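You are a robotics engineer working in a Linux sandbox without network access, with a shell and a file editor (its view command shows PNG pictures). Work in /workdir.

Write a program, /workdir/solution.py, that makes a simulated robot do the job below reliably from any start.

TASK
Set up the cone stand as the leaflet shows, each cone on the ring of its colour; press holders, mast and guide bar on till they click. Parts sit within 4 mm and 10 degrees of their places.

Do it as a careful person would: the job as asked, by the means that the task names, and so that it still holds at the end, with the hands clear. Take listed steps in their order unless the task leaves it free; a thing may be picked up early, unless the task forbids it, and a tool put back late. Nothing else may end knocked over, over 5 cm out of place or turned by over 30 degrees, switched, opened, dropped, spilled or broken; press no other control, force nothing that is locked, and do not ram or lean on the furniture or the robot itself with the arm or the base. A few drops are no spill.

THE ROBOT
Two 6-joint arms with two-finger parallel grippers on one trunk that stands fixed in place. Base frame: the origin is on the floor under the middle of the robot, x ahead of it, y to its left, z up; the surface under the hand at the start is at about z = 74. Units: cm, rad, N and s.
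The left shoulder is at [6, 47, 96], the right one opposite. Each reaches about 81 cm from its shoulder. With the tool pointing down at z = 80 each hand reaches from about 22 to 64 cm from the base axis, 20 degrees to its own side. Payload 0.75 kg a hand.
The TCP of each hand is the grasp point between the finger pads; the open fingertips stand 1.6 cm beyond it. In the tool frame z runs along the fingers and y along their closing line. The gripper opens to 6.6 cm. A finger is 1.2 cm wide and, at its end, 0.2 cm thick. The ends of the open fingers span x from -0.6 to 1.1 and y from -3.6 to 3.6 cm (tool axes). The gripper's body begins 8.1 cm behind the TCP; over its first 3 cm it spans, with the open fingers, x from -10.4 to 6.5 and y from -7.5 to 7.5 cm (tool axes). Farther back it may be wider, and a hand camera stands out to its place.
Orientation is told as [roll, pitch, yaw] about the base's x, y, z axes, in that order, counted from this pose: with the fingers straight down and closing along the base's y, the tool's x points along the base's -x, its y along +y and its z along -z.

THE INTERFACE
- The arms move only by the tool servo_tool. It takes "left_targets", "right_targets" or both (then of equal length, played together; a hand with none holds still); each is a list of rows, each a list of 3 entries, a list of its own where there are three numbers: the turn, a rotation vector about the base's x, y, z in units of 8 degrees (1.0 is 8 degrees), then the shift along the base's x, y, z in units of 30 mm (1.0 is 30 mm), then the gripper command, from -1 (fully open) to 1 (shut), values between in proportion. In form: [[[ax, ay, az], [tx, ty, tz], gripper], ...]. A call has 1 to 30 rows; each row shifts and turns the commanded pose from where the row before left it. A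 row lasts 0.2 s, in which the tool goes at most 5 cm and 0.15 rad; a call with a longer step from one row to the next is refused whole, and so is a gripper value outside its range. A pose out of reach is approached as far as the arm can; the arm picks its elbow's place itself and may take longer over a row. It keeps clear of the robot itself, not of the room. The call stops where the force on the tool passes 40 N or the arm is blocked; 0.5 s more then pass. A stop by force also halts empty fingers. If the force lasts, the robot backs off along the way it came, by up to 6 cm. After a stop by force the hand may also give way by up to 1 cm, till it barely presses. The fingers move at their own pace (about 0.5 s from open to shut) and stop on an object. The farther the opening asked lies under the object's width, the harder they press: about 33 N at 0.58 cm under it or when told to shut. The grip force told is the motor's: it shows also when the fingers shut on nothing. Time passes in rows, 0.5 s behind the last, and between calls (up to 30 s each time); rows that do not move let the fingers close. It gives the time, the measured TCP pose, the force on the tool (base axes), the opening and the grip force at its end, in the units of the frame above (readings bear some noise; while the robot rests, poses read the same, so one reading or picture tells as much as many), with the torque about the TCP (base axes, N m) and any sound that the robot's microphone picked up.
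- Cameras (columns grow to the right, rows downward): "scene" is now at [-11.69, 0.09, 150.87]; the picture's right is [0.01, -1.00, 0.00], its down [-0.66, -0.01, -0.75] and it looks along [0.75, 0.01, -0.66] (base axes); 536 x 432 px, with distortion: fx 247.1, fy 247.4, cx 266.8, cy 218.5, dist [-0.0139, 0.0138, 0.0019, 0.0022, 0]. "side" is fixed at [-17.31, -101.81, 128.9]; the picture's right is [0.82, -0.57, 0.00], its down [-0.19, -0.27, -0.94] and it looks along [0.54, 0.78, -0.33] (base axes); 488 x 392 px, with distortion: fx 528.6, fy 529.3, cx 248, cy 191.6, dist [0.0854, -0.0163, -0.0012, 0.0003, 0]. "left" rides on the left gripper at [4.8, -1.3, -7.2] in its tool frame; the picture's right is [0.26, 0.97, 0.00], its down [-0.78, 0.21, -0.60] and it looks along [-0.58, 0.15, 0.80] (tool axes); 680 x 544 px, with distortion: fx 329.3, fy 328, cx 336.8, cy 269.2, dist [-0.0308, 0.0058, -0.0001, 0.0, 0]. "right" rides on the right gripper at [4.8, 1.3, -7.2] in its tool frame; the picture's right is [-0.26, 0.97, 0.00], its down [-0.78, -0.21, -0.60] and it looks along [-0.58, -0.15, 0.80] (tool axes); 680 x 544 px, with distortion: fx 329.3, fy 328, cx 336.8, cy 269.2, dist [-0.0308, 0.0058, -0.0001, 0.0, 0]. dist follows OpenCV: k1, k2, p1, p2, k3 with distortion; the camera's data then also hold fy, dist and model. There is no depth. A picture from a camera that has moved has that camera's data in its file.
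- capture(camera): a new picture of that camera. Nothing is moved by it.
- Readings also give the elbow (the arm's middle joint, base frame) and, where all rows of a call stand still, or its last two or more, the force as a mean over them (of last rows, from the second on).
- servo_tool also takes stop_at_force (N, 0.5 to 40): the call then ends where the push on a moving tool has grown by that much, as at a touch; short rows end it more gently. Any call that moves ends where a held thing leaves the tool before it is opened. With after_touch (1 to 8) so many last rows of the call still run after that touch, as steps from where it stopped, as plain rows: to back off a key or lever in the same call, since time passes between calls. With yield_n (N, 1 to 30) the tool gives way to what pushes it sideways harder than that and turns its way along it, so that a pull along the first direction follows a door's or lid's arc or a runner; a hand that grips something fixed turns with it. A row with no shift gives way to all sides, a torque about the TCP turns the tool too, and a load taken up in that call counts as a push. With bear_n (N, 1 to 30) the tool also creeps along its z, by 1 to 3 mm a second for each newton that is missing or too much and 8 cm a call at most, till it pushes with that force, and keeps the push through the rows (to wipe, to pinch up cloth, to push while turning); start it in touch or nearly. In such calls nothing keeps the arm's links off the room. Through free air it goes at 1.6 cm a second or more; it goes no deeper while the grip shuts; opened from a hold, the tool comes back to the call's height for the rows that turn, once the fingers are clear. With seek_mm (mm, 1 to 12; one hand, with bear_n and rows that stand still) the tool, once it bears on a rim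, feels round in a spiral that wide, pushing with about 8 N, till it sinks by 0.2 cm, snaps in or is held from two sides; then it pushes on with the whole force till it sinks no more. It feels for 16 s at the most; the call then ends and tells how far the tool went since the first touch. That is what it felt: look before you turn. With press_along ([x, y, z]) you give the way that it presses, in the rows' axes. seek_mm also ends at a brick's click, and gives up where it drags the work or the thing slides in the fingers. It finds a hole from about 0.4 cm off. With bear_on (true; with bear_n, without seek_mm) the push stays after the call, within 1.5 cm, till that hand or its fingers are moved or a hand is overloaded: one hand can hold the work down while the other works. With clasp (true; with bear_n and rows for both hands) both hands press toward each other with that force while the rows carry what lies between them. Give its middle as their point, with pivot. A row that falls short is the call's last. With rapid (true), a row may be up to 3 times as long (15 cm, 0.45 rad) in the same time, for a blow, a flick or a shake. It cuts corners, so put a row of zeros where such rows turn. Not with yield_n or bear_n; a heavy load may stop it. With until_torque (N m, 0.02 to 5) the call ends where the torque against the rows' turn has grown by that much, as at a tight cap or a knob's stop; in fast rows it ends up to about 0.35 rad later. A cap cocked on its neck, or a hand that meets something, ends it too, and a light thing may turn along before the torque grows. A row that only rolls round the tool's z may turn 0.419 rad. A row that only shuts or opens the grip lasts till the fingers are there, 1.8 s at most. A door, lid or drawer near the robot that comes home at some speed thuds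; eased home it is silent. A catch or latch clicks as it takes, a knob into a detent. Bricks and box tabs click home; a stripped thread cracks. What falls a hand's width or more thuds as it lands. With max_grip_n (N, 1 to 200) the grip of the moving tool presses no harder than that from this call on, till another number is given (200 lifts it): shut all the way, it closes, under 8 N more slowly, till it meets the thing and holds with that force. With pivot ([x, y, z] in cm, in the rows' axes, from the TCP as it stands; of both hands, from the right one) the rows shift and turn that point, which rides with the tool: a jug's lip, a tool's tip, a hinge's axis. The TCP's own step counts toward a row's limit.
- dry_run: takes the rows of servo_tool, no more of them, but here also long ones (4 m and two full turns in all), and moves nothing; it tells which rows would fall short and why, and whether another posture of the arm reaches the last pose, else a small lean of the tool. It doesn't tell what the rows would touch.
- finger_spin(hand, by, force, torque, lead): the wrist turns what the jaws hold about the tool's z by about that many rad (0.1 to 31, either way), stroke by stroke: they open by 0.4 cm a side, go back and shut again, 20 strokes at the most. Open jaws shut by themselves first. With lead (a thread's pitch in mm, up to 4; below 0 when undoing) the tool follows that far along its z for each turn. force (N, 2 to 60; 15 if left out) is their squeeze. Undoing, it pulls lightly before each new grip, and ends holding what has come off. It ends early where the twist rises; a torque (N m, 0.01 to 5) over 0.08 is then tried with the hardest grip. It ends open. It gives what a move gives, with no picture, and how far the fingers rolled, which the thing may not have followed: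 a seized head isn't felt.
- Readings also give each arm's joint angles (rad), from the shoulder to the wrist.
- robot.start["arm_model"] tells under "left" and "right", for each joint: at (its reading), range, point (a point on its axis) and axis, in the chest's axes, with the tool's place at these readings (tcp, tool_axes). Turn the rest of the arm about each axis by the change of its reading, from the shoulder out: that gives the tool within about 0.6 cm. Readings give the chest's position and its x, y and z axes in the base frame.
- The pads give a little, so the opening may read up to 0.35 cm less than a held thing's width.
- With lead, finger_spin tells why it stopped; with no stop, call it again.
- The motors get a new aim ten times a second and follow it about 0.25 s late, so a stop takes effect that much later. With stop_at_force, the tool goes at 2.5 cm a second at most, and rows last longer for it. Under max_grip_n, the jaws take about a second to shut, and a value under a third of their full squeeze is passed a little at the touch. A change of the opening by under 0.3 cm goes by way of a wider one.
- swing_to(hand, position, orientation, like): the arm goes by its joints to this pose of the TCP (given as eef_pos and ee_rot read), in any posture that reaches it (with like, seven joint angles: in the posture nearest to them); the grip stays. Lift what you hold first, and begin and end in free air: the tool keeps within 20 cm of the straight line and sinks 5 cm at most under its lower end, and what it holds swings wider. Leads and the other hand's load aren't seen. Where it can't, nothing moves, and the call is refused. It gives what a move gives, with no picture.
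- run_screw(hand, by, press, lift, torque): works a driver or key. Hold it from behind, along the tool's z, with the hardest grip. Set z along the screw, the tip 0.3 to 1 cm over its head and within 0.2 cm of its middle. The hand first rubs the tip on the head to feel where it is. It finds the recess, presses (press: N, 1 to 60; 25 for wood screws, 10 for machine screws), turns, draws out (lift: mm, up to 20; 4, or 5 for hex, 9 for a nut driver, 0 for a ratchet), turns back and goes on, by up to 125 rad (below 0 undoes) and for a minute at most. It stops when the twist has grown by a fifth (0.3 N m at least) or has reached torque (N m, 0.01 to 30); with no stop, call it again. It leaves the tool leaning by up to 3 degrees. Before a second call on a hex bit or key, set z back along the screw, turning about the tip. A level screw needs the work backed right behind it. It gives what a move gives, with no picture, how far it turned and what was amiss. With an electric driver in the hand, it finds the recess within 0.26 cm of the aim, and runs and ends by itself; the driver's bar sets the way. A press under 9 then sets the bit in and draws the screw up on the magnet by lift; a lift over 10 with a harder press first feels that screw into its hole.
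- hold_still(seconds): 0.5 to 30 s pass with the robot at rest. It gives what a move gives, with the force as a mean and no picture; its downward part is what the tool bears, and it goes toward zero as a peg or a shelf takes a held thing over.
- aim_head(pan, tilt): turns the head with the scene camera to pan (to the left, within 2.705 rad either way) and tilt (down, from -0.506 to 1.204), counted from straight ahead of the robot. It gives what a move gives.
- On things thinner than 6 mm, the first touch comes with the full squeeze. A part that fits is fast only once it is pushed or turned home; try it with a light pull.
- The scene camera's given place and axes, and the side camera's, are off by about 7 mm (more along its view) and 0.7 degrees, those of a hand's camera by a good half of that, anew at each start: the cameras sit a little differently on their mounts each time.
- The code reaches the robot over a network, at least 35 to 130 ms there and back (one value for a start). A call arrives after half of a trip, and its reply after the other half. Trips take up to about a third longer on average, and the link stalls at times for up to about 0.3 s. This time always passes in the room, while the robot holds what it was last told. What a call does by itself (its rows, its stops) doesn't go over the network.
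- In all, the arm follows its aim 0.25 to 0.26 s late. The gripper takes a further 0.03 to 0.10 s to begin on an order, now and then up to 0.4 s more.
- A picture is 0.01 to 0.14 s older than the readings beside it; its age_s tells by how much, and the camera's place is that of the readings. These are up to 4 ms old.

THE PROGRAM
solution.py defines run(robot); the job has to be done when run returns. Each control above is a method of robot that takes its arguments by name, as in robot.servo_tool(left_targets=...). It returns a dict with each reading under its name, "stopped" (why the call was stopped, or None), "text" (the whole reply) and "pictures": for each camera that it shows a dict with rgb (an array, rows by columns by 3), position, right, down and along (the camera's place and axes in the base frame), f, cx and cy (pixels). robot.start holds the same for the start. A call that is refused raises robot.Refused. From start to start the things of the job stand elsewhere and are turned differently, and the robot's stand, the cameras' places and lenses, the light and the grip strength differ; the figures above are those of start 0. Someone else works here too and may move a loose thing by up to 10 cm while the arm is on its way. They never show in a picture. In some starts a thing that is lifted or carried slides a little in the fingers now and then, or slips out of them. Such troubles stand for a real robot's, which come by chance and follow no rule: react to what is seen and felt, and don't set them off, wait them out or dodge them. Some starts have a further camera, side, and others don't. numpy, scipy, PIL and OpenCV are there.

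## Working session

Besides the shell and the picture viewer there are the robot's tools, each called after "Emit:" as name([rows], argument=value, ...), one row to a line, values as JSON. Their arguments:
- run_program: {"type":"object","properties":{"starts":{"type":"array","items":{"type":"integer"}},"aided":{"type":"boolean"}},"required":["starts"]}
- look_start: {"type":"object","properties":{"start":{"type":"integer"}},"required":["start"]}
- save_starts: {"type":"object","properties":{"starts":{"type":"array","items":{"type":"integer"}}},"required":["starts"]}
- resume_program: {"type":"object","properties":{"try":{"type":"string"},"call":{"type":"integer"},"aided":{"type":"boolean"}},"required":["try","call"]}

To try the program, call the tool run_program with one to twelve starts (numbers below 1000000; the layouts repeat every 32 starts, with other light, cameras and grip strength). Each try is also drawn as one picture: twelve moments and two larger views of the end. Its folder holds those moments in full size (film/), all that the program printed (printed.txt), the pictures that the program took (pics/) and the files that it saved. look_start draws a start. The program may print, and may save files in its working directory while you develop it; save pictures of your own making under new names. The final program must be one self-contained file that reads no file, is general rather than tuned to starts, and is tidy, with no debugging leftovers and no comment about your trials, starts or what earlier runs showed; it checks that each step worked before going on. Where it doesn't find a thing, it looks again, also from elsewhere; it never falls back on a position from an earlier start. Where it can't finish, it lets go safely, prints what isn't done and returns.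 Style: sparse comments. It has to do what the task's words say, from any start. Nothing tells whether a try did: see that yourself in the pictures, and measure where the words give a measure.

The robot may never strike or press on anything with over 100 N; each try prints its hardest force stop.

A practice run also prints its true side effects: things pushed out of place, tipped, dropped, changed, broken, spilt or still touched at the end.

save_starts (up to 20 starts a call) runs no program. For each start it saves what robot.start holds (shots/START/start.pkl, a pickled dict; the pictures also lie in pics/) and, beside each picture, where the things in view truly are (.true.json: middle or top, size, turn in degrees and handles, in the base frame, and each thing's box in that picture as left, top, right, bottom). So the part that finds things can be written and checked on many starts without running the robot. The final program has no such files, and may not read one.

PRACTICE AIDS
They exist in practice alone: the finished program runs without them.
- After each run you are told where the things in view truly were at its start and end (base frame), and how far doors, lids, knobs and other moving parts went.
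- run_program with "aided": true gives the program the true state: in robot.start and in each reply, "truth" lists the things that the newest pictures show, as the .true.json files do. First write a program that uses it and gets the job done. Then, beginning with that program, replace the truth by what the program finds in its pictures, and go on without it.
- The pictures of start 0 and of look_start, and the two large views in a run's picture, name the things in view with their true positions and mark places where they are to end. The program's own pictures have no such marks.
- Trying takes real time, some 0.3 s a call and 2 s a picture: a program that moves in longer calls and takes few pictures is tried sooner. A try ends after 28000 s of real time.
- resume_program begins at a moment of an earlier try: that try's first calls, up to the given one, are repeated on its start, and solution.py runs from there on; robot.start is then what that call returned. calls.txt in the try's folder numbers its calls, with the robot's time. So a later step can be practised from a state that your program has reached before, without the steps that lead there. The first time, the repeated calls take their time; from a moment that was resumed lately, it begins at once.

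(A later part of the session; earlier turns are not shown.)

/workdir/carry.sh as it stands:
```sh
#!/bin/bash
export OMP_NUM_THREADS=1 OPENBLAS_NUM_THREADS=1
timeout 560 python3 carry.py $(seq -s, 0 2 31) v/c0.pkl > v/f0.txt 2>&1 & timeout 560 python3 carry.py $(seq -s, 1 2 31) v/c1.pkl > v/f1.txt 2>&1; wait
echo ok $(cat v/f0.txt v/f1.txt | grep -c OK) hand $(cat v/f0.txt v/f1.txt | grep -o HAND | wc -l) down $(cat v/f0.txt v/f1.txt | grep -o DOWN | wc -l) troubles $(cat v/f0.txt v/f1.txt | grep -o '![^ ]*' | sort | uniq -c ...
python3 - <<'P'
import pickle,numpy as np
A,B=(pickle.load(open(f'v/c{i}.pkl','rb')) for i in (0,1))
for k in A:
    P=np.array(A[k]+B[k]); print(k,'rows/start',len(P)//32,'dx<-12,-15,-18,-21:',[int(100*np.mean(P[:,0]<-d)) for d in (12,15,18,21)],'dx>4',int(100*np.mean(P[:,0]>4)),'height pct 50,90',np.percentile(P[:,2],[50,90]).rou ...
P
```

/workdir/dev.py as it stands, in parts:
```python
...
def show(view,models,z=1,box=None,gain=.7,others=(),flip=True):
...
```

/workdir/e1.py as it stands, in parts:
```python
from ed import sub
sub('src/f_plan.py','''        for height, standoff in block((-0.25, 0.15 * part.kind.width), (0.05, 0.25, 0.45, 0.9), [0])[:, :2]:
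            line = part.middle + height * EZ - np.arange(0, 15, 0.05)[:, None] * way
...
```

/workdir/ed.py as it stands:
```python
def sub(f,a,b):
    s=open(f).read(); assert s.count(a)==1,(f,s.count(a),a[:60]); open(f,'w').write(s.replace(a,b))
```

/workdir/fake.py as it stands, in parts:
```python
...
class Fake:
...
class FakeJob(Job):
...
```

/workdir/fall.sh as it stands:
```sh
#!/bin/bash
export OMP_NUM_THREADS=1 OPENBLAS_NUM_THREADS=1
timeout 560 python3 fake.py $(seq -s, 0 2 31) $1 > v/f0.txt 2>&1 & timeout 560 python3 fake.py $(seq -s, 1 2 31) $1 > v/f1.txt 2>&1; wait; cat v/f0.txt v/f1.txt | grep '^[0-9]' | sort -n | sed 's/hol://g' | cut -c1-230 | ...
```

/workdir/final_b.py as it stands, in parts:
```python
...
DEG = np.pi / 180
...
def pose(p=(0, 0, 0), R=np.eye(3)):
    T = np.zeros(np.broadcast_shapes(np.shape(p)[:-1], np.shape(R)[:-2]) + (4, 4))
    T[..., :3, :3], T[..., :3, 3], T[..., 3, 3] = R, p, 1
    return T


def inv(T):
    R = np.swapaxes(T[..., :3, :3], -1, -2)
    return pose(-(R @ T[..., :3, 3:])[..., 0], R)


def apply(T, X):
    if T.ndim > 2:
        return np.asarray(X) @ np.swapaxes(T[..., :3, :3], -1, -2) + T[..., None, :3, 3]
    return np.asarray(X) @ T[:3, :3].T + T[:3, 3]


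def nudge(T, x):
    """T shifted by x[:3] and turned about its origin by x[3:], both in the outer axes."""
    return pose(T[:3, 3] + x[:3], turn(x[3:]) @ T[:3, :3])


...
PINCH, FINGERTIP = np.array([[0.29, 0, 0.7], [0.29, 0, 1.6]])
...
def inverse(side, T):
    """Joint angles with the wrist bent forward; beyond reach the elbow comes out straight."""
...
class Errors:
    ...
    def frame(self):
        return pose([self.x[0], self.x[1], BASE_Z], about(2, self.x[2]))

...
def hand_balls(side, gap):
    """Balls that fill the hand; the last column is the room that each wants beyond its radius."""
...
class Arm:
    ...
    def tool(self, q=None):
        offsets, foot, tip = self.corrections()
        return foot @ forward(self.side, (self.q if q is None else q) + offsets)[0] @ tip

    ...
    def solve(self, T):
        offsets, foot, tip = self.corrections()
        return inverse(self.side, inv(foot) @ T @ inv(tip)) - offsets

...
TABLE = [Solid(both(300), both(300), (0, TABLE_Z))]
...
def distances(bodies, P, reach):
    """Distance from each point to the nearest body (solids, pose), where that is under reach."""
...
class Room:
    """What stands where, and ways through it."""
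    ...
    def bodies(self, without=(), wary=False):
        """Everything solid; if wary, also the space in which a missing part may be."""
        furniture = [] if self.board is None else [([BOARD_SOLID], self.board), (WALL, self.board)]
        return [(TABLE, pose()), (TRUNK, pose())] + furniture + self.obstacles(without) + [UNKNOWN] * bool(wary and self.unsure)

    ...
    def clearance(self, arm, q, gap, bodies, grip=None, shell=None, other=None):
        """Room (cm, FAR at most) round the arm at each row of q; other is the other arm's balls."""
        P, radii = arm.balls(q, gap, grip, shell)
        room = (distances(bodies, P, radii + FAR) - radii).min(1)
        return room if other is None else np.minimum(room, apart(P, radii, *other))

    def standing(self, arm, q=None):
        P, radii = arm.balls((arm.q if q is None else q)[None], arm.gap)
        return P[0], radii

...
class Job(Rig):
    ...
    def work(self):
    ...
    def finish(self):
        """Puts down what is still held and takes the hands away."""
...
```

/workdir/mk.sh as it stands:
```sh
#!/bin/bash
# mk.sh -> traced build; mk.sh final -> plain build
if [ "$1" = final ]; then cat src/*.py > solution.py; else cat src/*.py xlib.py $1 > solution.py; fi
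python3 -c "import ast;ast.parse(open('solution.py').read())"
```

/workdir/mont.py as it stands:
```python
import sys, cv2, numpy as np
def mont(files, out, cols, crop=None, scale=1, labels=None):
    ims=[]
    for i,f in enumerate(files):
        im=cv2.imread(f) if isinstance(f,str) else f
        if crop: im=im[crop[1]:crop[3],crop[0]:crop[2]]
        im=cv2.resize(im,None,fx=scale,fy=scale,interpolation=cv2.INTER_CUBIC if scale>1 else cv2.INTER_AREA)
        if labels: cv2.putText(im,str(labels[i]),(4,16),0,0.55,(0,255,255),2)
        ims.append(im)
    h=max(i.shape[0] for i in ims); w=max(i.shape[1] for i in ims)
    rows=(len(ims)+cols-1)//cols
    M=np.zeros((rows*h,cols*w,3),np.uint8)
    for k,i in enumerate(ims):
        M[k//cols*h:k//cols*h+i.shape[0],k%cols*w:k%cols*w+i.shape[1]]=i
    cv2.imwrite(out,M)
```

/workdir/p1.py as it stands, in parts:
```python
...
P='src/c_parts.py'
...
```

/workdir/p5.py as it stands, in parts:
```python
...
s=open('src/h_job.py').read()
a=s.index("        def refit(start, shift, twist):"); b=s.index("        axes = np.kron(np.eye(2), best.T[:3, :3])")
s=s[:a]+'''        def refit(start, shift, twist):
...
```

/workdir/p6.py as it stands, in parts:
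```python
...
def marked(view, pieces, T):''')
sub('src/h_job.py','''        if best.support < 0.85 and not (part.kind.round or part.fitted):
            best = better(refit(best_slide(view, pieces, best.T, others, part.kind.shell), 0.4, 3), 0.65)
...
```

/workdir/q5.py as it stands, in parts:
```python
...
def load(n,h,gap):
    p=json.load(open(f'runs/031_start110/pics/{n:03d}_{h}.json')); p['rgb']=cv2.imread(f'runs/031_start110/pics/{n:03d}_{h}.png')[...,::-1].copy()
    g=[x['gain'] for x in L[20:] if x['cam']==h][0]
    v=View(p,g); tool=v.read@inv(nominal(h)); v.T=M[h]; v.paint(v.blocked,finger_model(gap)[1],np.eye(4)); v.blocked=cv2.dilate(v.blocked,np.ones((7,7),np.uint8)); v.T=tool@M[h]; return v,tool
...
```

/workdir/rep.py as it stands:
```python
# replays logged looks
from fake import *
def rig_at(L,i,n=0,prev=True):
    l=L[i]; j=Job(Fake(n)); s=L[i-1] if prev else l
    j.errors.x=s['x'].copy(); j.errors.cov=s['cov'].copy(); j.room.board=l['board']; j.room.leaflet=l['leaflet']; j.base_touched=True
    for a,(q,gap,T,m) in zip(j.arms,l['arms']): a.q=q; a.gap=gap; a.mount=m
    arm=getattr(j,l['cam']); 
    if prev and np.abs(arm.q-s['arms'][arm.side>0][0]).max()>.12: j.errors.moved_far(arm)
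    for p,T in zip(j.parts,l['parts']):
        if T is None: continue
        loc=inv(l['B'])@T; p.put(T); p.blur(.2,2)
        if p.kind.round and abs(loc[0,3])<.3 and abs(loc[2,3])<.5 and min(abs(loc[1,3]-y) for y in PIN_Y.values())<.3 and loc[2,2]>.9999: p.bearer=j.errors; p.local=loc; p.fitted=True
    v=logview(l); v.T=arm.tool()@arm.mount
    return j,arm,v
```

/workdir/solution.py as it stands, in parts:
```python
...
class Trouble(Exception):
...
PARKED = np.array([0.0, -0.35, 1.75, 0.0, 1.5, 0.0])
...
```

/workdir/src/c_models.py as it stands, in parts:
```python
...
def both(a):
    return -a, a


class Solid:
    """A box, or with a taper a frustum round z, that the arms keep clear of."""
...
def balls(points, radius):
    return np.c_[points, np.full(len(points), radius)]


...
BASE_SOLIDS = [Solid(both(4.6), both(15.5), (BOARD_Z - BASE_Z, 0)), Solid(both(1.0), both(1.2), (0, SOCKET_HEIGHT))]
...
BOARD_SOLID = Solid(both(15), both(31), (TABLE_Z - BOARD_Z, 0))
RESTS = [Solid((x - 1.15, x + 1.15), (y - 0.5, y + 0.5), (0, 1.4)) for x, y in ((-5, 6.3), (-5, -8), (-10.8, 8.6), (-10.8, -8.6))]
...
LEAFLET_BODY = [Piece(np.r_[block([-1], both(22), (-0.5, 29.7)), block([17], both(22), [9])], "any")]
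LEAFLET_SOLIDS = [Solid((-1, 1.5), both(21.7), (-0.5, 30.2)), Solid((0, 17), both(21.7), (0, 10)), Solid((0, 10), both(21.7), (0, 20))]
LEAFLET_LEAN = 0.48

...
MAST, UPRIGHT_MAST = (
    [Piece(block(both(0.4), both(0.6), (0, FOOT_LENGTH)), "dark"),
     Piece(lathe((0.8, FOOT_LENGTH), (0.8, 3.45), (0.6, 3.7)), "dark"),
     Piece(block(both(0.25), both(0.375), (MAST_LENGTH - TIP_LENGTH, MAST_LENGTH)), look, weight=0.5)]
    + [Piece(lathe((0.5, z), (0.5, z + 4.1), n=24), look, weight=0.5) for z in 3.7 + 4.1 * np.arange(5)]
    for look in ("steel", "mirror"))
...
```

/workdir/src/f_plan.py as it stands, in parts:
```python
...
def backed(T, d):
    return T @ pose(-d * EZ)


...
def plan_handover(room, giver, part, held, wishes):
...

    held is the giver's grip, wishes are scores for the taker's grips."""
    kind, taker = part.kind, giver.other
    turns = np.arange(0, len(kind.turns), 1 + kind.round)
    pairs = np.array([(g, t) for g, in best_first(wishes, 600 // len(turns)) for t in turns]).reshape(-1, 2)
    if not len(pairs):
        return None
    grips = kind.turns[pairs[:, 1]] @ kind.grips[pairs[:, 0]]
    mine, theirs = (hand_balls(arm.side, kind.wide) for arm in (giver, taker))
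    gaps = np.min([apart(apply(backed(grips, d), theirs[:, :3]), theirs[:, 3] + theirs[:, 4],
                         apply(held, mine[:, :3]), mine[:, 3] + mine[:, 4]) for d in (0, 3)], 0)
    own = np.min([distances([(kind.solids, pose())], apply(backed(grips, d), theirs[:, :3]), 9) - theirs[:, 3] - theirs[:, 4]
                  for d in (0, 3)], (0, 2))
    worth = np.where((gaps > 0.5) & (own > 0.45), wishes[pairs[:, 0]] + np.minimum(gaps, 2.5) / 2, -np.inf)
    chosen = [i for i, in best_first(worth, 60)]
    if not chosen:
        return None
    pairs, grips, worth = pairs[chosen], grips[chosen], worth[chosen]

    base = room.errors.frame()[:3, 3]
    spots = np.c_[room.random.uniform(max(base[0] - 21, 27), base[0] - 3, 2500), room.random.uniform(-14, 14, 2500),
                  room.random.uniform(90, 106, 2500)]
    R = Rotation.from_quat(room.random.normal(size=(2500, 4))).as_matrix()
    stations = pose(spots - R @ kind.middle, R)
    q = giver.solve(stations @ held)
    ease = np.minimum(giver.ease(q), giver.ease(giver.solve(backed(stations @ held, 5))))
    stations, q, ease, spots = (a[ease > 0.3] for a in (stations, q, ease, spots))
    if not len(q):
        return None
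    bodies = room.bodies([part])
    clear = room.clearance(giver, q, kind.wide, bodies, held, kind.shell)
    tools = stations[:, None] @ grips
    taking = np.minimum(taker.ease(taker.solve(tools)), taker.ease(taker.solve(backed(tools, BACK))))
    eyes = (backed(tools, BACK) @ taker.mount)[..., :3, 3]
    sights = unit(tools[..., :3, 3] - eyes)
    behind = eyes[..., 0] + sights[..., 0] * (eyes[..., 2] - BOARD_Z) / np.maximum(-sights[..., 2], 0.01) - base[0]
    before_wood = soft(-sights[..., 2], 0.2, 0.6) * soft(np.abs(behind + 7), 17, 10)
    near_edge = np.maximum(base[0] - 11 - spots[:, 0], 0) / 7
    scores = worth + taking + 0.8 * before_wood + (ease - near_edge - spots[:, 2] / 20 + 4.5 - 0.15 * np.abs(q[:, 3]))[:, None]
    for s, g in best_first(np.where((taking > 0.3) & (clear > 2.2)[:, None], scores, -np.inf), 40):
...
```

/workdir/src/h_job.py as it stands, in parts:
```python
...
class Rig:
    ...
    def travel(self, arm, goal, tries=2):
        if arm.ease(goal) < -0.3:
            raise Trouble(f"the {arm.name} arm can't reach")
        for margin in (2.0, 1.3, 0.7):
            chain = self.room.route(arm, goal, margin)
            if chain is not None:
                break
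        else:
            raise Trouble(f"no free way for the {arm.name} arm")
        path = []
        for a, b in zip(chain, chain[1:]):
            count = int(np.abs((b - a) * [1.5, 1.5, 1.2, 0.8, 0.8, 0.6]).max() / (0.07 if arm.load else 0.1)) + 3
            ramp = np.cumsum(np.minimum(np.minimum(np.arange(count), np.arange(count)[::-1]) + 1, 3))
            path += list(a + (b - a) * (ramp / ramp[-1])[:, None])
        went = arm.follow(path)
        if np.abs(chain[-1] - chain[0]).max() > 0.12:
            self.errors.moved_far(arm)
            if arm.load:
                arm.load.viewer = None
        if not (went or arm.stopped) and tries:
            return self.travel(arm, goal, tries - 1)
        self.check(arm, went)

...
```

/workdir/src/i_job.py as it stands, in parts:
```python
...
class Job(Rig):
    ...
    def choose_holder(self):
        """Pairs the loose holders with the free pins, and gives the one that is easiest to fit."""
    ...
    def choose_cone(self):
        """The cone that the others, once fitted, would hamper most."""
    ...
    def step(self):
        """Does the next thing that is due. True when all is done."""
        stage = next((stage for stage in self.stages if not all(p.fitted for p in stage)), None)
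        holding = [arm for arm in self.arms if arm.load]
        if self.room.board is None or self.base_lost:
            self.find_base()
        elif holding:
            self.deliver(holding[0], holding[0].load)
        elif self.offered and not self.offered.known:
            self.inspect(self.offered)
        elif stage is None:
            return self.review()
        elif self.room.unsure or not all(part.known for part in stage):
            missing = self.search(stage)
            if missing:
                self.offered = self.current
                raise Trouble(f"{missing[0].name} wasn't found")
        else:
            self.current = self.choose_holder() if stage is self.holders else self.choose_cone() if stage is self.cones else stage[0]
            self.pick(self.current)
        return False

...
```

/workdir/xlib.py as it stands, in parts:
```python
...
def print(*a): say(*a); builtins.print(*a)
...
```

```bash
cd /workdir && cat > r38.py <<'E'
from rep import *
run=sys.argv[1]; L=log(run); M=pickle.load(open(f'runs/{run}/moves.pkl','rb')); ims=[]
for i in map(int,sys.argv[2].split(',')):
    j,arm,v=rig_at(L,i,0,False); p=j.parts[int(sys.argv[3])]; giver=arm.other
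    ms=[m for m in M if m['side']==arm.side and L[i]['call']<m['call']<=L[i+1]['call']]
    print(i,'giver pinch',apply(inv(p.T)@giver.tool(),PINCH).round(1),'z',(inv(p.T)@giver.tool())[:3,2].round(2),'y',(inv(p.T)@giver.tool())[:3,1].round(2),'q',giver.q.round(2))
    for m in ms:
        G=inv(p.T)@arm.tool(m['q']); P,r=arm.balls(m['q'][None],6.6); Q,s=giver.balls(giver.q[None],giver.gap)
        hb=hand_balls(1,6.6); r[:len(hb)]=hb[:,3]; s[:len(hb)]=hb[:,3]
        D=cdist(P[0],Q[0])-r[:,None]-s; a,b=np.unravel_index(D.argmin(),D.shape)
        d=distances([(p.kind.solids,p.T)],P[0],9)-r; e=distances(j.room.bodies([p]),P[0],9)-r
        print('  call',m['call'],'pinch',apply(G,PINCH).round(1),'z',G[:3,2].round(2),'y',G[:3,1].round(2),'miss',np.degrees(m['miss']).round(1),'q',m['q'].round(2),f'hands {D.min():.1f}',apply(inv(arm.tool(m['q'])),P[0,a]).round(1),apply(inv(giver.tool()),Q[0,b]).round(1),f'part {d.min():.1f}',apply(inv(arm.tool(m['q'])),P[0,d.argmin()]).round(1),f'room {e.min():.1f}')
    ims.append(show(v,[(p.pieces,p.T)],.9))
mont(ims,'v/a.png',3)
E
python3 r38.py 038_start198 50,53,56 7 2>&1 | tail -30 | cut -c1-290; sed -n '/^\[228 /,/insert right the blue/p' runs/038_start198/trace.txt | cut -c1-160
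```

```text
50 giver pinch [0.1 0.1 6.7] z [ 1.    0.03 -0.08] y [-0.03  1.    0.01] q [ 0.66  0.66  1.12  0.87  0.86 -1.78]
  call 210 pinch [0.4 0.8 9.4] z [-0.17 -0.29 -0.94] y [ 0.86 -0.5  -0.  ] miss [-0.3  0.2 -0.4 -0.4 -0.1  0.3] q [ 0.67  0.56  1.12  0.55  0.93 -2.13] hands 0.0 [ 0.6 -3.4  1.4] [-0.9  3.4 -2.5] part 1.1 [0.1 3.4 1.4] room 2.5
  call 211 pinch [0.1 0.9 8.8] z [-0.18 -0.28 -0.94] y [ 0.86 -0.51 -0.01] miss [-0.7 -0.6 -0.1  0.2 -0.2 -0.1] q [ 0.67  0.57  1.11  0.56  0.92 -2.13] hands -0.5 [ 0.6 -3.6  0.7] [-0.9  3.4 -2.5] part 0.7 [0.  3.4 1.4] room 2.5
  call 212 pinch [0.2 0.8 8.7] z [-0.18 -0.28 -0.94] y [ 0.86 -0.51 -0.01] miss [-0.7 -0.4 -0.2  0.1  0.  -0.2] q [ 0.67  0.57  1.11  0.56  0.92 -2.13] hands -0.5 [ 0.6 -3.6  0.7] [-0.9  3.4 -2.5] part 0.8 [0.  3.4 1.3] room 2.5
  call 213 pinch [0.1 0.8 8.7] z [-0.18 -0.28 -0.94] y [ 0.86 -0.51 -0.01] miss [-0.7 -0.4 -0.1  0.1 -0.1 -0.1] q [ 0.67  0.57  1.11  0.56  0.92 -2.13] hands -0.5 [ 0.6 -3.6  0.7] [-0.9  3.4 -2.5] part 0.8 [0.  3.4 1.3] room 2.5
53 giver pinch [0.1 0.  6.7] z [ 1.    0.03 -0.09] y [-0.03  1.    0.  ] q [ 1.13  1.01  1.12 -1.89  1.21  1.02]
  call 224 pinch [0.4 0.7 9.6] z [-0.17 -0.3  -0.94] y [ 0.87 -0.5   0.  ] miss [-0.1  0.1 -0.9 -0.4  0.5  0.7] q [0.55 0.76 1.08 0.91 1.08 2.3 ] hands 0.2 [ 0.6 -3.4  1.3] [-0.9  3.4 -2.5] part 1.1 [ 0.  -3.4  1.3] room 2.5
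  call 225 pinch [0.8 0.6 9. ] z [-0.15 -0.28 -0.95] y [ 0.86 -0.5   0.01] miss [-0.8 -0.5 -0.4  0.5  0.   0.3] q [0.55 0.78 1.07 0.93 1.05 2.3 ] hands -0.1 [ 0.5 -3.4  1.4] [-0.6  3.1 -1.2] part 0.8 [ 0.  -3.4  1.4] room 2.5
  call 226 pinch [0.7 0.5 8.9] z [-0.16 -0.28 -0.95] y [ 0.86 -0.51  0.01] miss [-0.8 -0.3 -0.3  0.6 -0.1  0.4] q [0.55 0.78 1.07 0.93 1.05 2.3 ] hands 0.0 [ 0.6 -3.6  0.7] [-0.9  3.4 -2.5] part 0.7 [ 0.  -3.4  1.3] room 2.5
  call 227 pinch [0.7 0.4 8.9] z [-0.15 -0.28 -0.95] y [ 0.86 -0.51  0.01] miss [-0.7 -0.4 -0.1  0.5 -0.2  0.2] q [0.55 0.78 1.08 0.93 1.05 2.3 ] hands 0.1 [ 0.6 -3.6  0.7] [-0.9  3.4 -2.5] part 0.7 [ 0.  -3.4  1.4] room 2.5
56 giver pinch [0.2 0.  6.6] z [ 1.    0.04 -0.08] y [-0.04  1.    0.01] q [ 0.72  0.86  0.99  1.03  0.86 -1.21]
  call 236 pinch [ 0.4 -0.3  9.1] z [-0.16  0.29 -0.94] y [-0.87 -0.5  -0.  ] miss [ 0.1  0.4 -0.1 -0.2  0.2  0.1] q [ 0.6   0.55  1.27  0.55  0.97 -0.04] hands 0.2 [0.6 3.6 0.7] [-0.9 -3.4 -2.5] part 0.9 [0.  3.4 1.3] room 2.5
  call 237 pinch [0.2 0.2 8.4] z [-0.17  0.3  -0.94] y [-0.87 -0.5   0.  ] miss [-0.3 -0.1  0.2  0.3 -0.3 -0.3] q [ 0.61  0.57  1.26  0.56  0.94 -0.05] hands 0.2 [ 0.6  3.8 -0.1] [-0.9 -3.4 -2.5] part 0.8 [0.5 3.4 1.3] room 2.5
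  call 238 pinch [0.3 0.2 8.4] z [-0.17  0.3  -0.94] y [-0.87 -0.5  -0.  ] miss [-0.3 -0.   0.2 -0.1 -0.1 -0. ] q [ 0.61  0.57  1.26  0.55  0.95 -0.05] hands 0.2 [ 0.7  3.8 -0.1] [-0.9 -3.4 -2.5] part 0.7 [0.5 3.4 1.3] room 2.5
  call 239 pinch [0.2 0.1 8.4] z [-0.17  0.3  -0.94] y [-0.87 -0.5  -0.  ] miss [-0.2 -0.   0.1  0.  -0.1 -0.2] q [ 0.61  0.57  1.26  0.55  0.95 -0.05] hands 0.2 [ 0.6  3.9 -0.1] [-0.9 -3.4 -2.5] part 0.8 [0.5 3.4 1.3] room 2.5
[228 t532 r655] hand_over left the blue cone
  look 55 left base True 0.17 0.1 blu+0.89 0.3s
        blu true [47.5, -5.2, 90.9] tilt 29/29 err [-0.06 -0.39 -0.06] base [58.0, 0.5] -90.0 err [-0.03 -0.35]
[233 t550 r677] take right the blue cone
  look 56 right base True 0.04 0.0 blu+0.96 mas+0.99 gui+1.00 0.6s
        blu true [47.5, -5.2, 90.9] tilt 30/29 err [-0.11 -0.34 -0.02] base [58.0, 0.5] -90.0 err [-0.03 -0.35]
    slide right: F [-0.7, -0.8, -2.1] gap 6.61
    slide right: F [0.0, -0.8, -0.5] gap 6.6
    slide left: F [-1.5, 0.9, -0.2] gap 6.57
  look 57 right base True 0.02 0.0 blu+0.90 mas+0.94 1.2s
        blu true [47.4, -5.1, 90.8] tilt 29/29 err [-0.14 -0.32 -0.05] base [58.0, 0.5] -90.0 err [-0.03 -0.35]
[243 t568 r700] insert right the blue cone
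```

```bash
cd /workdir && python3 - <<'E'
from ed import sub
sub('src/f_plan.py','''    mine, theirs = (hand_balls(arm.side, kind.wide) for arm in (giver, taker))
''','''    mine = np.concatenate([hand_balls(giver.side, gap) for gap in (kind.wide, 0.9 * kind.width)])
    theirs = hand_balls(taker.side, kind.wide)
''')
E
./carry.sh 2>&1 | tail; cat v/f0.txt v/f1.txt | sort -n | grep "DOWN\|FAIL\|(-" | cut -c1-230; cat v/f0.txt v/f1.txt | grep -o "(.*)" | sort -t'(' -k2 -n | head -8
```

```text
ok 32 hand 56 down 3 troubles
holder rows/start 292 dx<-12,-15,-18,-21: [14, 9, 5, 2] dx>4 3 height pct 50,90 [6. 9.]
cone rows/start 318 dx<-12,-15,-18,-21: [4, 2, 0, 0] dx>4 9 height pct 50,90 [10. 14.]
mast rows/start 98 dx<-12,-15,-18,-21: [10, 3, 0, 0] dx>4 0 height pct 50,90 [14. 18.]
bar rows/start 96 dx<-12,-15,-18,-21: [27, 17, 5, 2] dx>4 1 height pct 50,90 [26. 29.]
0 OK   L5.4 R5.2 L5.2 R5.1 red:R5.4 gre:L5.2 blu:L2.8 HAND yel:R2.8 HAND mas:L1.8 HAND [14,65,e0.9] gui:L1.1 HAND [-3x,90,e1.0] | (-0.48, 'take right the guide bar')
1 OK   L5.4 R5.4 L5.4 R5.4 gre:L5.4 red:R5.4 yel:R4.0 blu:L2.8 HAND mas:R2.5 [14,55,e1.0] gui:R4.5 [-0,10,e1.0] | (-0.12, 'insert right the guide bar')
9 OK   L5.3 R5.4 R5.4 R5.3 gre:L4.8 red:R5.3 yel:R5.1 blu:L3.2 HAND mas:R2.9 [14,55,e0.9] gui:R3.7 [-3,40,e1.0] | (-0.33, 'park left')
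10 OK   R5.4 L5.4 R5.4 R5.3 gre:L5.3 red:R5.4 yel:R5.3 blu:R5.3 mas:R2.8 [14,55,e1.0] gui:R4.3 [0,40,e1.0] | (-0.07, 'insert right the guide bar')
15 OK   L5.4 R5.4 L5.4 R5.3 blu:L4.9 gre:L5.4 red:R5.3 yel:L4.9 mas:R2.0 HAND [17,55,e1.0] gui:R-9.7 DOWN gui:R1.3 HAND [3x,90,e1.0] | (-0.21, 'take right the guide bar')
17 OK   R5.4 R5.4 L5.4 L5.4 blu:L4.9 yel:R4.7 gre:L5.3 red:R5.3 mas:R2.0 HAND [17,55,e1.0] gui:L-9.0 DOWN gui:L1.4 HAND [3x,90,e1.0] | (0.16, 'take left the guide bar')
26 OK   L5.4 R5.4 L5.2 R5.3 yel:R5.1 red:R5.3 gre:L5.3 blu:L2.7 HAND mas:R2.6 [14,55,e0.6] gui:R0.3 [-3,40,e0.6] | (-0.21, 'take right the guide bar')
28 OK   R5.3 L5.4 L5.4 L5.4 red:R5.3 gre:L5.3 blu:L5.2 yel:R0.3 HAND mas:L3.0 [14,70,e1.0] gui:L-9.4 DOWN gui:L4.1 [-0,40,e1.0] | (-0.07, 'insert left the guide bar')
29 OK   L5.4 R5.4 L5.4 R5.2 blu:L5.2 red:R5.0 gre:L2.2 HAND yel:R-0.6 HAND mas:L2.2 HAND [16,55,e1.0] gui:R1.1 HAND [3x,90,e1.0] | (-0.09, 'take right the yellow cone')
31 OK   L5.4 R5.4 L5.4 R5.4 red:R5.3 yel:R4.5 gre:L5.3 blu:L2.6 HAND mas:L2.9 [14,70,e1.0] gui:L4.2 [0,40,e1.0] | (-0.06, 'insert left the guide bar')
(-0.48, 'take right the guide bar')
(-0.33, 'park left')
(-0.21, 'take right the guide bar')
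(-0.21, 'take right the guide bar')
(-0.12, 'insert right the guide bar')
(-0.09, 'take right the yellow cone')
(-0.07, 'insert left the guide bar')
(-0.07, 'insert right the guide bar')
```

```bash
cd /workdir && cat > r38b.py <<'E'
from rep import *
L=log('038_start206'); ims=[]
for i in (55,):
    j,arm,v=rig_at(L,i,0,False); ims.append(show(v,[(UPRIGHT_MAST,j.mast.T)],1.3))
ims.append(show(v,[],1.3))
mont(ims,'v/a.png',2)
E
python3 r38b.py 2>&1 | tail -3; sed -n '/^\[227 /,/insert right the mast/p' runs/038_start206/trace.txt | cut -c1-160;  sed -n '/^\[242 /,/insert left the mast/p' runs/038_start192/trace.txt | cut -c1-160
```

```text
[227 t531 r678] hand_over left the mast
  look 57 left base True 0.08 0.2 mas+0.96 0.3s
        mas true [52.5, 3.4, 92.7] tilt 34/34 err [-0.   -0.65 -0.09] base [58.0, 5.7] -89.0 err [ 0.04 -0.62]
[231 t548 r695] take right the mast
  look 58 right base True 0.22 0.2 mas+0.90 gui+0.71 1.4s
        mas true [52.6, 3.4, 92.8] tilt 34/35 err [-0.03 -0.61  0.13] base [58.0, 5.7] -89.0 err [ 0.04 -0.64]
    slide right: F [-0.1, -0.2, 0.6] gap 3.42
    slide right: F [0.3, -0.3, -0.5] gap 3.42
    slide left: F [3.4, -1.4, -0.4] gap 3.38
  look 59 right base True 0.09 0.1 mas+0.90 gui+0.88 0.2s
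        mas true [52.5, 3.4, 93.0] tilt 34/36 err [ 0.   -0.73 -0.1 ] base [58.0, 5.7] -89.0 err [ 0.08 -0.59]
[240 t568 r721] insert right the mast
[242 t578 r711] hand_over right the mast
  look 61 right base None 0.0 0.0 mas+0.84 0.1s
        mas true [51.8, 7.1, 94.1] tilt 20/20 err [0.21 0.4  0.03] base [58.0, 0.5] -90.0 err [0.14 0.38]
[246 t598 r732] take left the mast
  look 62 left base True 0.09 0.1 mas+0.83 gui+0.70 2.1s
        mas true [51.8, 7.1, 94.1] tilt 20/20 err [0.15 0.37 0.04] base [58.0, 0.5] -90.0 err [0.13 0.39]
    slide left: F [-1.1, 0.5, -0.2] gap 3.38
    slide left: F [1.4, -0.3, -0.6] gap 3.38
    slide right: F [0.8, 2.8, -0.1] gap 3.35
  look 63 left base True 0.03 0.1 mas+0.98 gui+0.80 0.4s
        mas true [51.8, 7.1, 94.3] tilt 21/20 err [0.15 0.38 0.01] base [58.0, 0.5] -90.0 err [0.11 0.4 ]
[256 t619 r760] insert left the mast
```

```bash
cd /workdir && cat > touch.py <<'E'
# what comes closest to what in the kinematic stand-in
import fake; from fake import *
_servo=Fake.servo_tool
def servo(s,**k):
    name='left' if 'left_targets' in k else 'right'; job=s.job; arm=getattr(job,name); T=s.cmd[name]; qs=[]; old=s.worst
    for r,t,g in k[name+'_targets']:
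        T=nudge(T,np.r_[np.array(t)*3,np.array(r)*8*DEG]); qs.append(inverse(arm.side,T))
    s.worst=(9,''); rep=_servo(s,**k); gap=rep[name+'_finger_gap']
    if s.worst[0]<-.1:
        P,rad=arm.balls(np.array(qs),gap); hb=hand_balls(arm.side,gap); rad[:len(hb)]=hb[:,3]
        named=[('table',(TABLE,pose())),('board',([BOARD_SOLID],job.room.board)),('rests',(RESTS,job.room.board)),('leaflet',(LEAFLET_SOLIDS,job.room.leaflet)),('base',(BASE_SOLIDS,job.errors.frame()))]+[(p.name,(p.kind.solids,p.T)) for p in job.parts if p.known and p is not arm.load]
        for nm,b in named:
            d=distances([b],P,rad+3)-rad
            if d.min()<-.1:
                i,a=np.unravel_index(d.argmin(),d.shape); print('  ',s.tag,name,nm,round(d.min(),2),'row',i,'of',len(qs),'ball',a,hb[a,:4].round(1) if a<len(hb) else 'arm','gap',round(gap,1),'load',arm.load and arm.load.name)
    s.worst=min(old,s.worst); return rep
Fake.servo_tool=servo
for n in [int(a) for a in sys.argv[1].split(',')]:
    j=FakeJob(n,0); j.work(); j.finish(); print(n,j.robot.worst)
E
python3 touch.py 0,9,15,26,1 2>&1 | tail -30 | cut -c1-200
```

```text
0 (-0.48, 'park left')
9 (-0.33, 'park left')
   take right the guide bar right board -0.21 row 2 of 6 ball 0 [0.  1.9 1.4 0.3] gap 3.6 load None
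15 (-0.21, 'take right the guide bar')
   take right the guide bar right board -0.21 row 2 of 6 ball 18 [ 0.6 -2.1  0.7  0.4] gap 3.6 load None
26 (-0.21, 'take right the guide bar')
   insert right the guide bar right the mast -0.12 row 7 of 11 ball 15 [ 0.  -0.7  1.4  0.3] gap 1.2 load the guide bar
   insert right the guide bar right the mast -0.12 row 0 of 5 ball 15 [ 0.  -0.7  1.4  0.3] gap 1.2 load the guide bar
1 (-0.12, 'insert right the guide bar')
```

View /workdir/v/a.png

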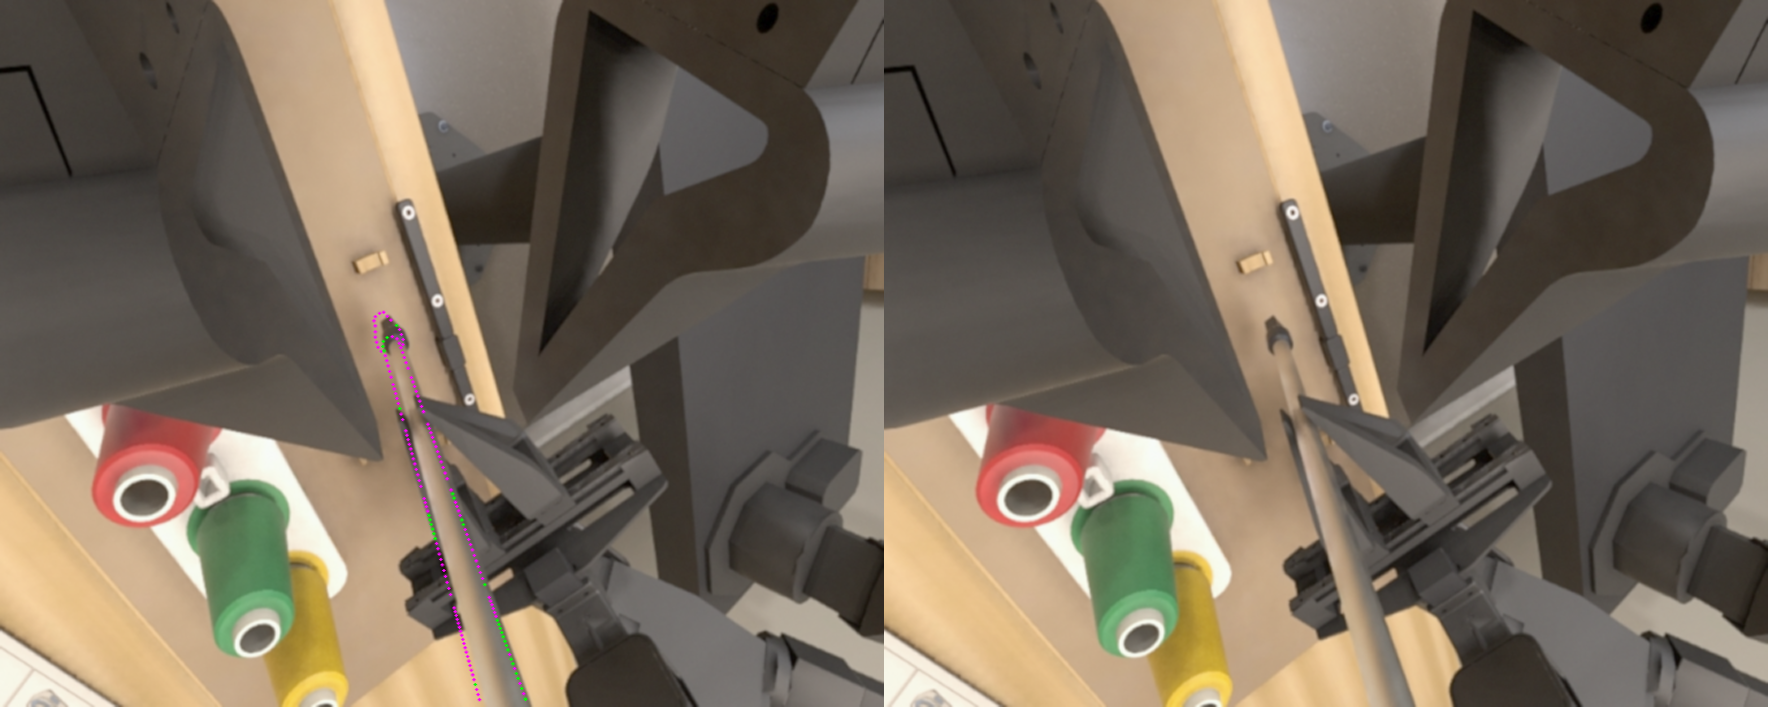

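```bash
cd /workdir && sed -i "s/named=\[('table'/named=[('trunk',(TRUNK,pose())),('wall',(WALL,job.room.board)),('table'/; s/^    s.worst=min(old,s.worst); return rep/    if s.worst[0]<-.3: print('  worst',s.worst,name,'load',arm.load and arm.load.name,len(qs),np.round(qs[0],2),np.round(qs[-1],2))\n    s.worst=min(old,s.worst); return rep/" touch.py && python3 touch.py 0,9 2>&1 | tail -30 | cut -c1-220
```

```text
   take right the guide bar left trunk -0.48 row 5 of 9 ball 45 [  0.    0.  -21.    3.4] gap 3.6 load None
  worst (-0.48, 'take right the guide bar') left load None 9 [ 1.02  0.83  1.82 -2.42  1.55 -0.01] [ 1.11  0.83  1.94 -2.34  1.67  0.05]
   park left left trunk -0.48 row 0 of 30 ball 45 [  0.    0.  -21.    3.4] gap 6.6 load None
  worst (-0.48, 'park left') left load None 30 [ 1.11  0.83  1.94 -2.34  1.67  0.05] [ 0.26 -0.07  1.79 -0.55  1.54  0.01]
0 (-0.48, 'park left')
   take right the blue cone left trunk -0.33 row 5 of 9 ball 45 [  0.    0.  -21.    3.4] gap 6.6 load None
  worst (-0.33, 'take right the blue cone') left load None 9 [ 1.13  0.87  1.58 -2.19  1.36  1.78] [ 1.22  0.85  1.7  -2.12  1.46  1.83]
   park left left trunk -0.33 row 0 of 30 ball 45 [  0.    0.  -21.    3.4] gap 6.6 load None
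  worst (-0.33, 'park left') left load None 30 [ 1.22  0.85  1.7  -2.12  1.46  1.83] [ 0.06 -0.29  1.75 -0.11  1.5   0.09]
9 (-0.33, 'park left')
```

```bash
cd /workdir && python3 - <<'E'
from ed import sub
sub('src/f_plan.py','''    q = giver.solve(stations @ held)
    ease = np.minimum(giver.ease(q), giver.ease(giver.solve(backed(stations @ held, 5))))
    stations, q, ease, spots = (a[ease > 0.3] for a in (stations, q, ease, spots))
''','''    q, away = (giver.solve(backed(stations @ held, d)) for d in (0, 5))
    ease = np.minimum(giver.ease(q), giver.ease(away))
    stations, q, away, ease, spots = (a[ease > 0.3] for a in (stations, q, away, ease, spots))
''')
sub('src/f_plan.py','''    clear = room.clearance(giver, q, kind.wide, bodies, held, kind.shell)
''','''    clear = np.minimum(room.clearance(giver, q, kind.wide, bodies, held, kind.shell), room.clearance(giver, away, kind.wide, bodies))
''')
E
awk 'length>130{print FILENAME": "FNR": "length}' src/*.py; ./carry.sh 2>&1 | tail; cat v/f0.txt v/f1.txt | grep -o "(.*)" | sort -t'(' -k2 -n | head -8
```

```text
src/c_models.py: 78: 135
src/f_plan.py: 97: 133
src/i_job.py: 434: 133
ok 32 hand 56 down 3 troubles
holder rows/start 292 dx<-12,-15,-18,-21: [14, 9, 5, 2] dx>4 3 height pct 50,90 [6. 9.]
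cone rows/start 318 dx<-12,-15,-18,-21: [4, 2, 0, 0] dx>4 9 height pct 50,90 [10. 14.]
mast rows/start 98 dx<-12,-15,-18,-21: [9, 2, 0, 0] dx>4 0 height pct 50,90 [15. 18.]
bar rows/start 95 dx<-12,-15,-18,-21: [27, 18, 6, 2] dx>4 1 height pct 50,90 [26. 29.]
(-0.21, 'take right the guide bar')
(-0.21, 'take right the guide bar')
(-0.12, 'insert right the guide bar')
(-0.09, 'take right the yellow cone')
(-0.07, 'insert left the guide bar')
(-0.07, 'insert right the guide bar')
(-0.06, 'insert left the guide bar')
(0.04, 'take right the yellow cone')
```

```bash
cd /workdir && python3 - <<'E'
from ed import sub
sub('src/f_plan.py','''    clear = np.minimum(room.clearance(giver, q, kind.wide, bodies, held, kind.shell), room.clearance(giver, away, kind.wide, bodies))
''','''    clear = room.clearance(giver, q, kind.wide, bodies, held, kind.shell)
    clear = np.minimum(clear, room.clearance(giver, away, kind.wide, bodies))
''')
sub('src/c_models.py','''LEAFLET_SOLIDS = [Solid((-1, 1.5), both(21.7), (-0.5, 30.2)), Solid((0, 17), both(21.7), (0, 10)), Solid((0, 10), both(21.7), (0, 20))]
''','''LEAFLET_SOLIDS = [Solid(xs, both(21.7), zs) for xs, zs in (((-1, 1.5), (-0.5, 30.2)), ((0, 17), (0, 10)), ((0, 10), (0, 20)))]
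''')
sub('src/i_job.py','''            self.current = self.choose_holder() if stage is self.holders else self.choose_cone() if stage is self.cones else stage[0]
''','''            self.current = (self.choose_holder() if stage is self.holders else
                            self.choose_cone() if stage is self.cones else stage[0])
''')
E
./fall.sh 3 | cut -c1-200 > v/fall3.txt; grep -c OK v/fall3.txt; grep "FAIL\|!" v/fall3.txt; cat faults.sh
```

```text
32
15 [53.   0.5] OK   L5.4 R5.4 L5.4 R5.3 blu:L4.9 yel:R4.7 red:R5.3 gre:L5.3 mas:L2.0 HAND [16,55,e1.0] gui:R-9.7 DOWN gui:R1.5 HAND [3x,90,e0.8] !no_free_way_for_the_right_arm [3x,90,e0.8] !no_free_wa
#!/bin/bash
export OMP_NUM_THREADS=1 OPENBLAS_NUM_THREADS=1
timeout 560 python3 fault.py $1 $3 $4 > v/f0.txt 2>&1 & timeout 560 python3 fault.py $2 $3 $4 > v/f1.txt 2>&1; wait; cat v/f0.txt v/f1.txt | sed 's/hol://g' | cut -c1-${5:-700} | head -40
```

```bash
cd /workdir && timeout 570 ./faults.sh 2>&1 | tail -40 | cut -c1-200
```

```text
Traceback (most recent call last):
  File "/workdir/fault.py", line 95, in <module>
    for n in [int(a) for a in sys.argv[1].split(',')]:
                              ~~~~~~~~^^^
IndexError: list index out of range
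Traceback (most recent call last):
  File "/workdir/fault.py", line 95, in <module>
    for n in [int(a) for a in sys.argv[1].split(',')]:
                              ~~~~~~~~^^^
IndexError: list index out of range
```

```bash
cd /workdir && export OMP_NUM_THREADS=1 && python3 fake.py 15 3 2>&1 | tail -2 | cut -c1-600; tail -8 fault.py | cut -c1-300; ./faults.sh 0,4,8,12,17 2,6,9,14,29 2>&1 | cut -c1-330
```

```text
15 [53.   0.5] OK   hol:L5.4 hol:R5.4 hol:L5.4 hol:R5.3 blu:L4.9 yel:R4.7 red:R5.3 gre:L5.3 mas:L2.0 HAND [16,55,e1.0] gui:R-9.7 DOWN gui:R1.5 HAND [3x,90,e0.8] !no_free_way_for_the_right_arm [3x,90,e0.8] !no_free_way_for_the_right_arm [3x,90,e0.8] | (-0.21, 'take right the guide bar') sim 544 cpu 23
    def inspect(s,p,arm=None):
        r=super().inspect(p,arm)
        if not r: s.notes.append('INSPECT-')
        return r
if __name__=='__main__':
    for n in [int(a) for a in sys.argv[1].split(',')]:
        t0=time.process_time(); j=FaultJob(n,int(sys.argv[2]),float(sys.argv[3])); dev.print=lambda *a,**k: j.notes.append('!'+str(a[-1]).replace('the ','').replace(' ','_')); j.work(); j.finish()
        print(n,'OK  ' if all(p.fitted for p in j.parts) else 'FAIL','real' if all(r.locked or r.seated and r.kind is CONE_KIND for r in j.real) else 'NOTREAL',' '.join(j.notes),f'| sim {j.robot.rows*.2:.0f} cpu {time.process_time()-t0:.0f}',flush=True)
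Traceback (most recent call last):
  File "/workdir/fault.py", line 96, in <module>
    t0=time.process_time(); j=FaultJob(n,int(sys.argv[2]),float(sys.argv[3])); dev.print=lambda *a,**k: j.notes.append('!'+str(a[-1]).replace('the ','').replace(' ','_')); j.work(); j.finish()
                                             ~~~~~~~~^^^
IndexError: list index out of range
Traceback (most recent call last):
  File "/workdir/fault.py", line 96, in <module>
    t0=time.process_time(); j=FaultJob(n,int(sys.argv[2]),float(sys.argv[3])); dev.print=lambda *a,**k: j.notes.append('!'+str(a[-1]).replace('the ','').replace(' ','_')); j.work(); j.finish()
                                             ~~~~~~~~^^^
IndexError: list index out of range
```

```bash
cd /workdir && ./faults.sh 0,4,8,12,17 2,6,9,14,29 1 0.06 2>&1 | cut -c1-300
```

```text
0 OK   real SEARCH L5 R5 L5 R5 red:R5 gre:L5 yel:R3 HAND blu:L3 HAND mas:L2 HAND gui:L1 HAND | sim 542 cpu 13
4 OK   real SEARCH R5 L5 R5 L5 yel:R5 red:R5 gre:L2 HAND blu:L3 HAND mas:R3 gui:L0 HAND | sim 498 cpu 13
8 OK   real SEARCH R5 L5 L5 R5 blu:L5 gre:L5 yel:R3 HAND red:R-0 HAND mas:L2 HAND gui:L4 | sim 513 cpu 12
12 OK   real SEARCH R5 L5 R5 <slide> L5 yel:R5 red:R5 gre:L5 blu:L3 HAND mas:R3 gui:R3 | sim 451 cpu 10
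17 OK   real SEARCH R5 R5 L5 L5 blu:L5 yel:R5 red:R5 gre:L5 mas:R2 HAND gui:L-9 DOWN gui:L1 HAND | sim 507 cpu 14
2 OK   real SEARCH L5 R5 !a_holder_didn't_click R5 L5 yel:R5 gre:L5 red:R1 HAND blu:L3 HAND mas:R3 gui:R3 | sim 476 cpu 12
6 OK   real SEARCH R5 L5 L5 R5 red:R5 gre:L5 blu:L3 HAND yel:R3 HAND mas:L2 HAND gui:R1 HAND | sim 535 cpu 13
9 OK   real SEARCH L5 R5 R5 R5 gre:L5 red:R5 yel:R5 blu:L3 HAND mas:R3 gui:R4 | sim 429 cpu 10
14 OK   real SEARCH L5 L5 R5 R4 blu:L5 gre:L5 red:L5 yel:R3 HAND mas:L2 !mast_didn't_click gui:L1 HAND | sim 495 cpu 11
29 OK   real SEARCH L5 R5 L5 R5 gre:L5 yel:R3 HAND blu:L3 HAND red:R-1 HAND mas:L2 HAND gui:R1 HAND | sim 562 cpu 12
```

```bash
cd /workdir && cat > nw.py <<'E'
from fake import *
import dev
_route=Room.route
def route(s,arm,goal,margin):
    r=_route(s,arm,goal,margin)
    if r is None:
        ends=np.array([arm.q,goal]); print(j.robot.tag,'margin',margin,'ends',ends.round(2),'room',s.clearance(arm,ends,arm.span,s.bodies(),other=s.standing(arm.other)).round(1),'tools',arm.tool(ends)[:,:3,3].round(0),'other',arm.other.q.round(2),arm.other.tool()[:3,3].round(0))
    return r
Room.route=route
j=FakeJob(15,3); j.work()
E
OMP_NUM_THREADS=1 python3 nw.py 2>&1 | tail -30 | cut -c1-250
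```

```text
watch right the guide bar margin 2.0 ends [[ 0.32  0.56  1.52  1.73  1.3  -1.06]
 [ 1.17  0.54  0.64 -0.59  1.44  1.87]] room [2.6 2.7] tools [[ 51. -12. 103.]
 [ 39.   1. 116.]] other [ 1.09  0.88  0.83 -1.65  1.09  0.16] [ 52.  -3. 106.]
watch right the guide bar margin 1.3 ends [[ 0.32  0.56  1.52  1.73  1.3  -1.06]
 [ 1.17  0.54  0.64 -0.59  1.44  1.87]] room [2.6 2.7] tools [[ 51. -12. 103.]
 [ 39.   1. 116.]] other [ 1.09  0.88  0.83 -1.65  1.09  0.16] [ 52.  -3. 106.]
watch right the guide bar margin 0.7 ends [[ 0.32  0.56  1.52  1.73  1.3  -1.06]
 [ 1.17  0.54  0.64 -0.59  1.44  1.87]] room [2.6 2.7] tools [[ 51. -12. 103.]
 [ 39.   1. 116.]] other [ 1.09  0.88  0.83 -1.65  1.09  0.16] [ 52.  -3. 106.]
Trouble: no free way for the right arm
watch right the guide bar margin 2.0 ends [[ 0.32  0.56  1.52  1.73  1.3  -1.06]
 [ 1.17  0.54  0.64 -0.59  1.44  1.87]] room [2.6 2.7] tools [[ 51. -12. 103.]
 [ 39.   1. 116.]] other [ 1.09  0.88  0.83 -1.65  1.09  0.16] [ 52.  -3. 106.]
watch right the guide bar margin 1.3 ends [[ 0.32  0.56  1.52  1.73  1.3  -1.06]
 [ 1.17  0.54  0.64 -0.59  1.44  1.87]] room [2.6 2.7] tools [[ 51. -12. 103.]
 [ 39.   1. 116.]] other [ 1.09  0.88  0.83 -1.65  1.09  0.16] [ 52.  -3. 106.]
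watch right the guide bar margin 0.7 ends [[ 0.32  0.56  1.52  1.73  1.3  -1.06]
 [ 1.17  0.54  0.64 -0.59  1.44  1.87]] room [2.6 2.7] tools [[ 51. -12. 103.]
 [ 39.   1. 116.]] other [ 1.09  0.88  0.83 -1.65  1.09  0.16] [ 52.  -3. 106.]
Trouble: no free way for the right arm
watch right the guide bar margin 2.0 ends [[ 0.32  0.56  1.52  1.73  1.3  -1.06]
 [ 1.17  0.54  0.64 -0.59  1.44  1.87]] room [2.6 2.7] tools [[ 51. -12. 103.]
 [ 39.   1. 116.]] other [ 1.09  0.88  0.83 -1.65  1.09  0.16] [ 52.  -3. 106.]
```

```bash
cd /workdir && python3 - <<'E'
from ed import sub
sub('src/h_job.py','''        else:
            raise Trouble(f"no free way for the {arm.name} arm")
        path = []
''','''        else:
            if goal is PARKED or not tries:
                raise Trouble(f"no free way for the {arm.name} arm")
            self.travel(arm, PARKED)
            return self.travel(arm, goal, tries - 1)
        path = []
''')
E
OMP_NUM_THREADS=1 python3 fake.py 15 3 2>&1 | tail -2 | cut -c1-300; ./fall.sh 1 | cut -c1-230 > v/fall1.txt; grep -c OK v/fall1.txt; grep "FAIL\|!" v/fall1.txt; ./mk.sh final; cp solution.py final_c.py; md5sum solution.py; wc solution.py; python3 -m pyflakes solution.py 2>&1 | head; grep -n "open(\|pickle\|truth\|import " solution.py; grep -n "#" solution.py | cut -c1-150
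```

```text
15 [53.   0.5] OK   hol:L5.4 hol:R5.4 hol:L5.4 hol:R5.3 blu:L4.9 yel:R4.7 red:R5.3 gre:L5.3 mas:L2.0 HAND [16,55,e1.0] gui:R-9.7 DOWN gui:R1.5 HAND [3x,90,e0.8] | (-0.21, 'take right the guide bar') sim 521 cpu 16
32
5779b31a56cdb39b5db61a134bc663eb  solution.py
  2371  15057 119033 solution.py
python3.13: No module named pyflakes
2:import copy
3:import re
5:import cv2
6:import numpy as np
7:from scipy.linalg import block_diag
8:from scipy.optimize import linear_sum_assignment
9:from scipy.sparse.csgraph import dijkstra
10:from scipy.spatial import ConvexHull
11:from scipy.spatial.distance import cdist
12:from scipy.spatial.transform import Rotation
18:# ---------------------------------------------------------------- poses
85:# ---------------------------------------------------------------- pictures and edge fitting
286:            # Thread turns pale toward its outline.
358:        # A picture's outlines may all show too wide or too narrow, and highlights do the same to each mirroring piece.
397:# ---------------------------------------------------------------- shapes
450:# The base's frame lies on its top face, with y along the row and the colour tabs toward -x.
462:# The board with the rests of the mast and the bar; its frame lies in the middle of its top face.
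469:# The leaflet's frame lies in the middle of its lower edge, with z up its face.
480:# Long parts come in lengths, so that those before the camera count while the rest lies behind it.
481:# The steel mast looks grey where it lies; upright, it mirrors the table.
490:# The bar's frame lies at the mouth of its socket, with y along it.
537:# ---------------------------------------------------------------- parts and the ways to grip them
673:# ---------------------------------------------------------------- arms
716:    # Per arm: joint offsets, the shoulder's shift and lean, the tool's shift, and a rest that holds only nearby.
957:# ---------------------------------------------------------------- free space
1075:# ---------------------------------------------------------------- choosing grips and viewpoints
1283:# ---------------------------------------------------------------- finding things anywhere in a picture
1559:# ---------------------------------------------------------------- seeing and moving
1892:# ---------------------------------------------------------------- the job
```

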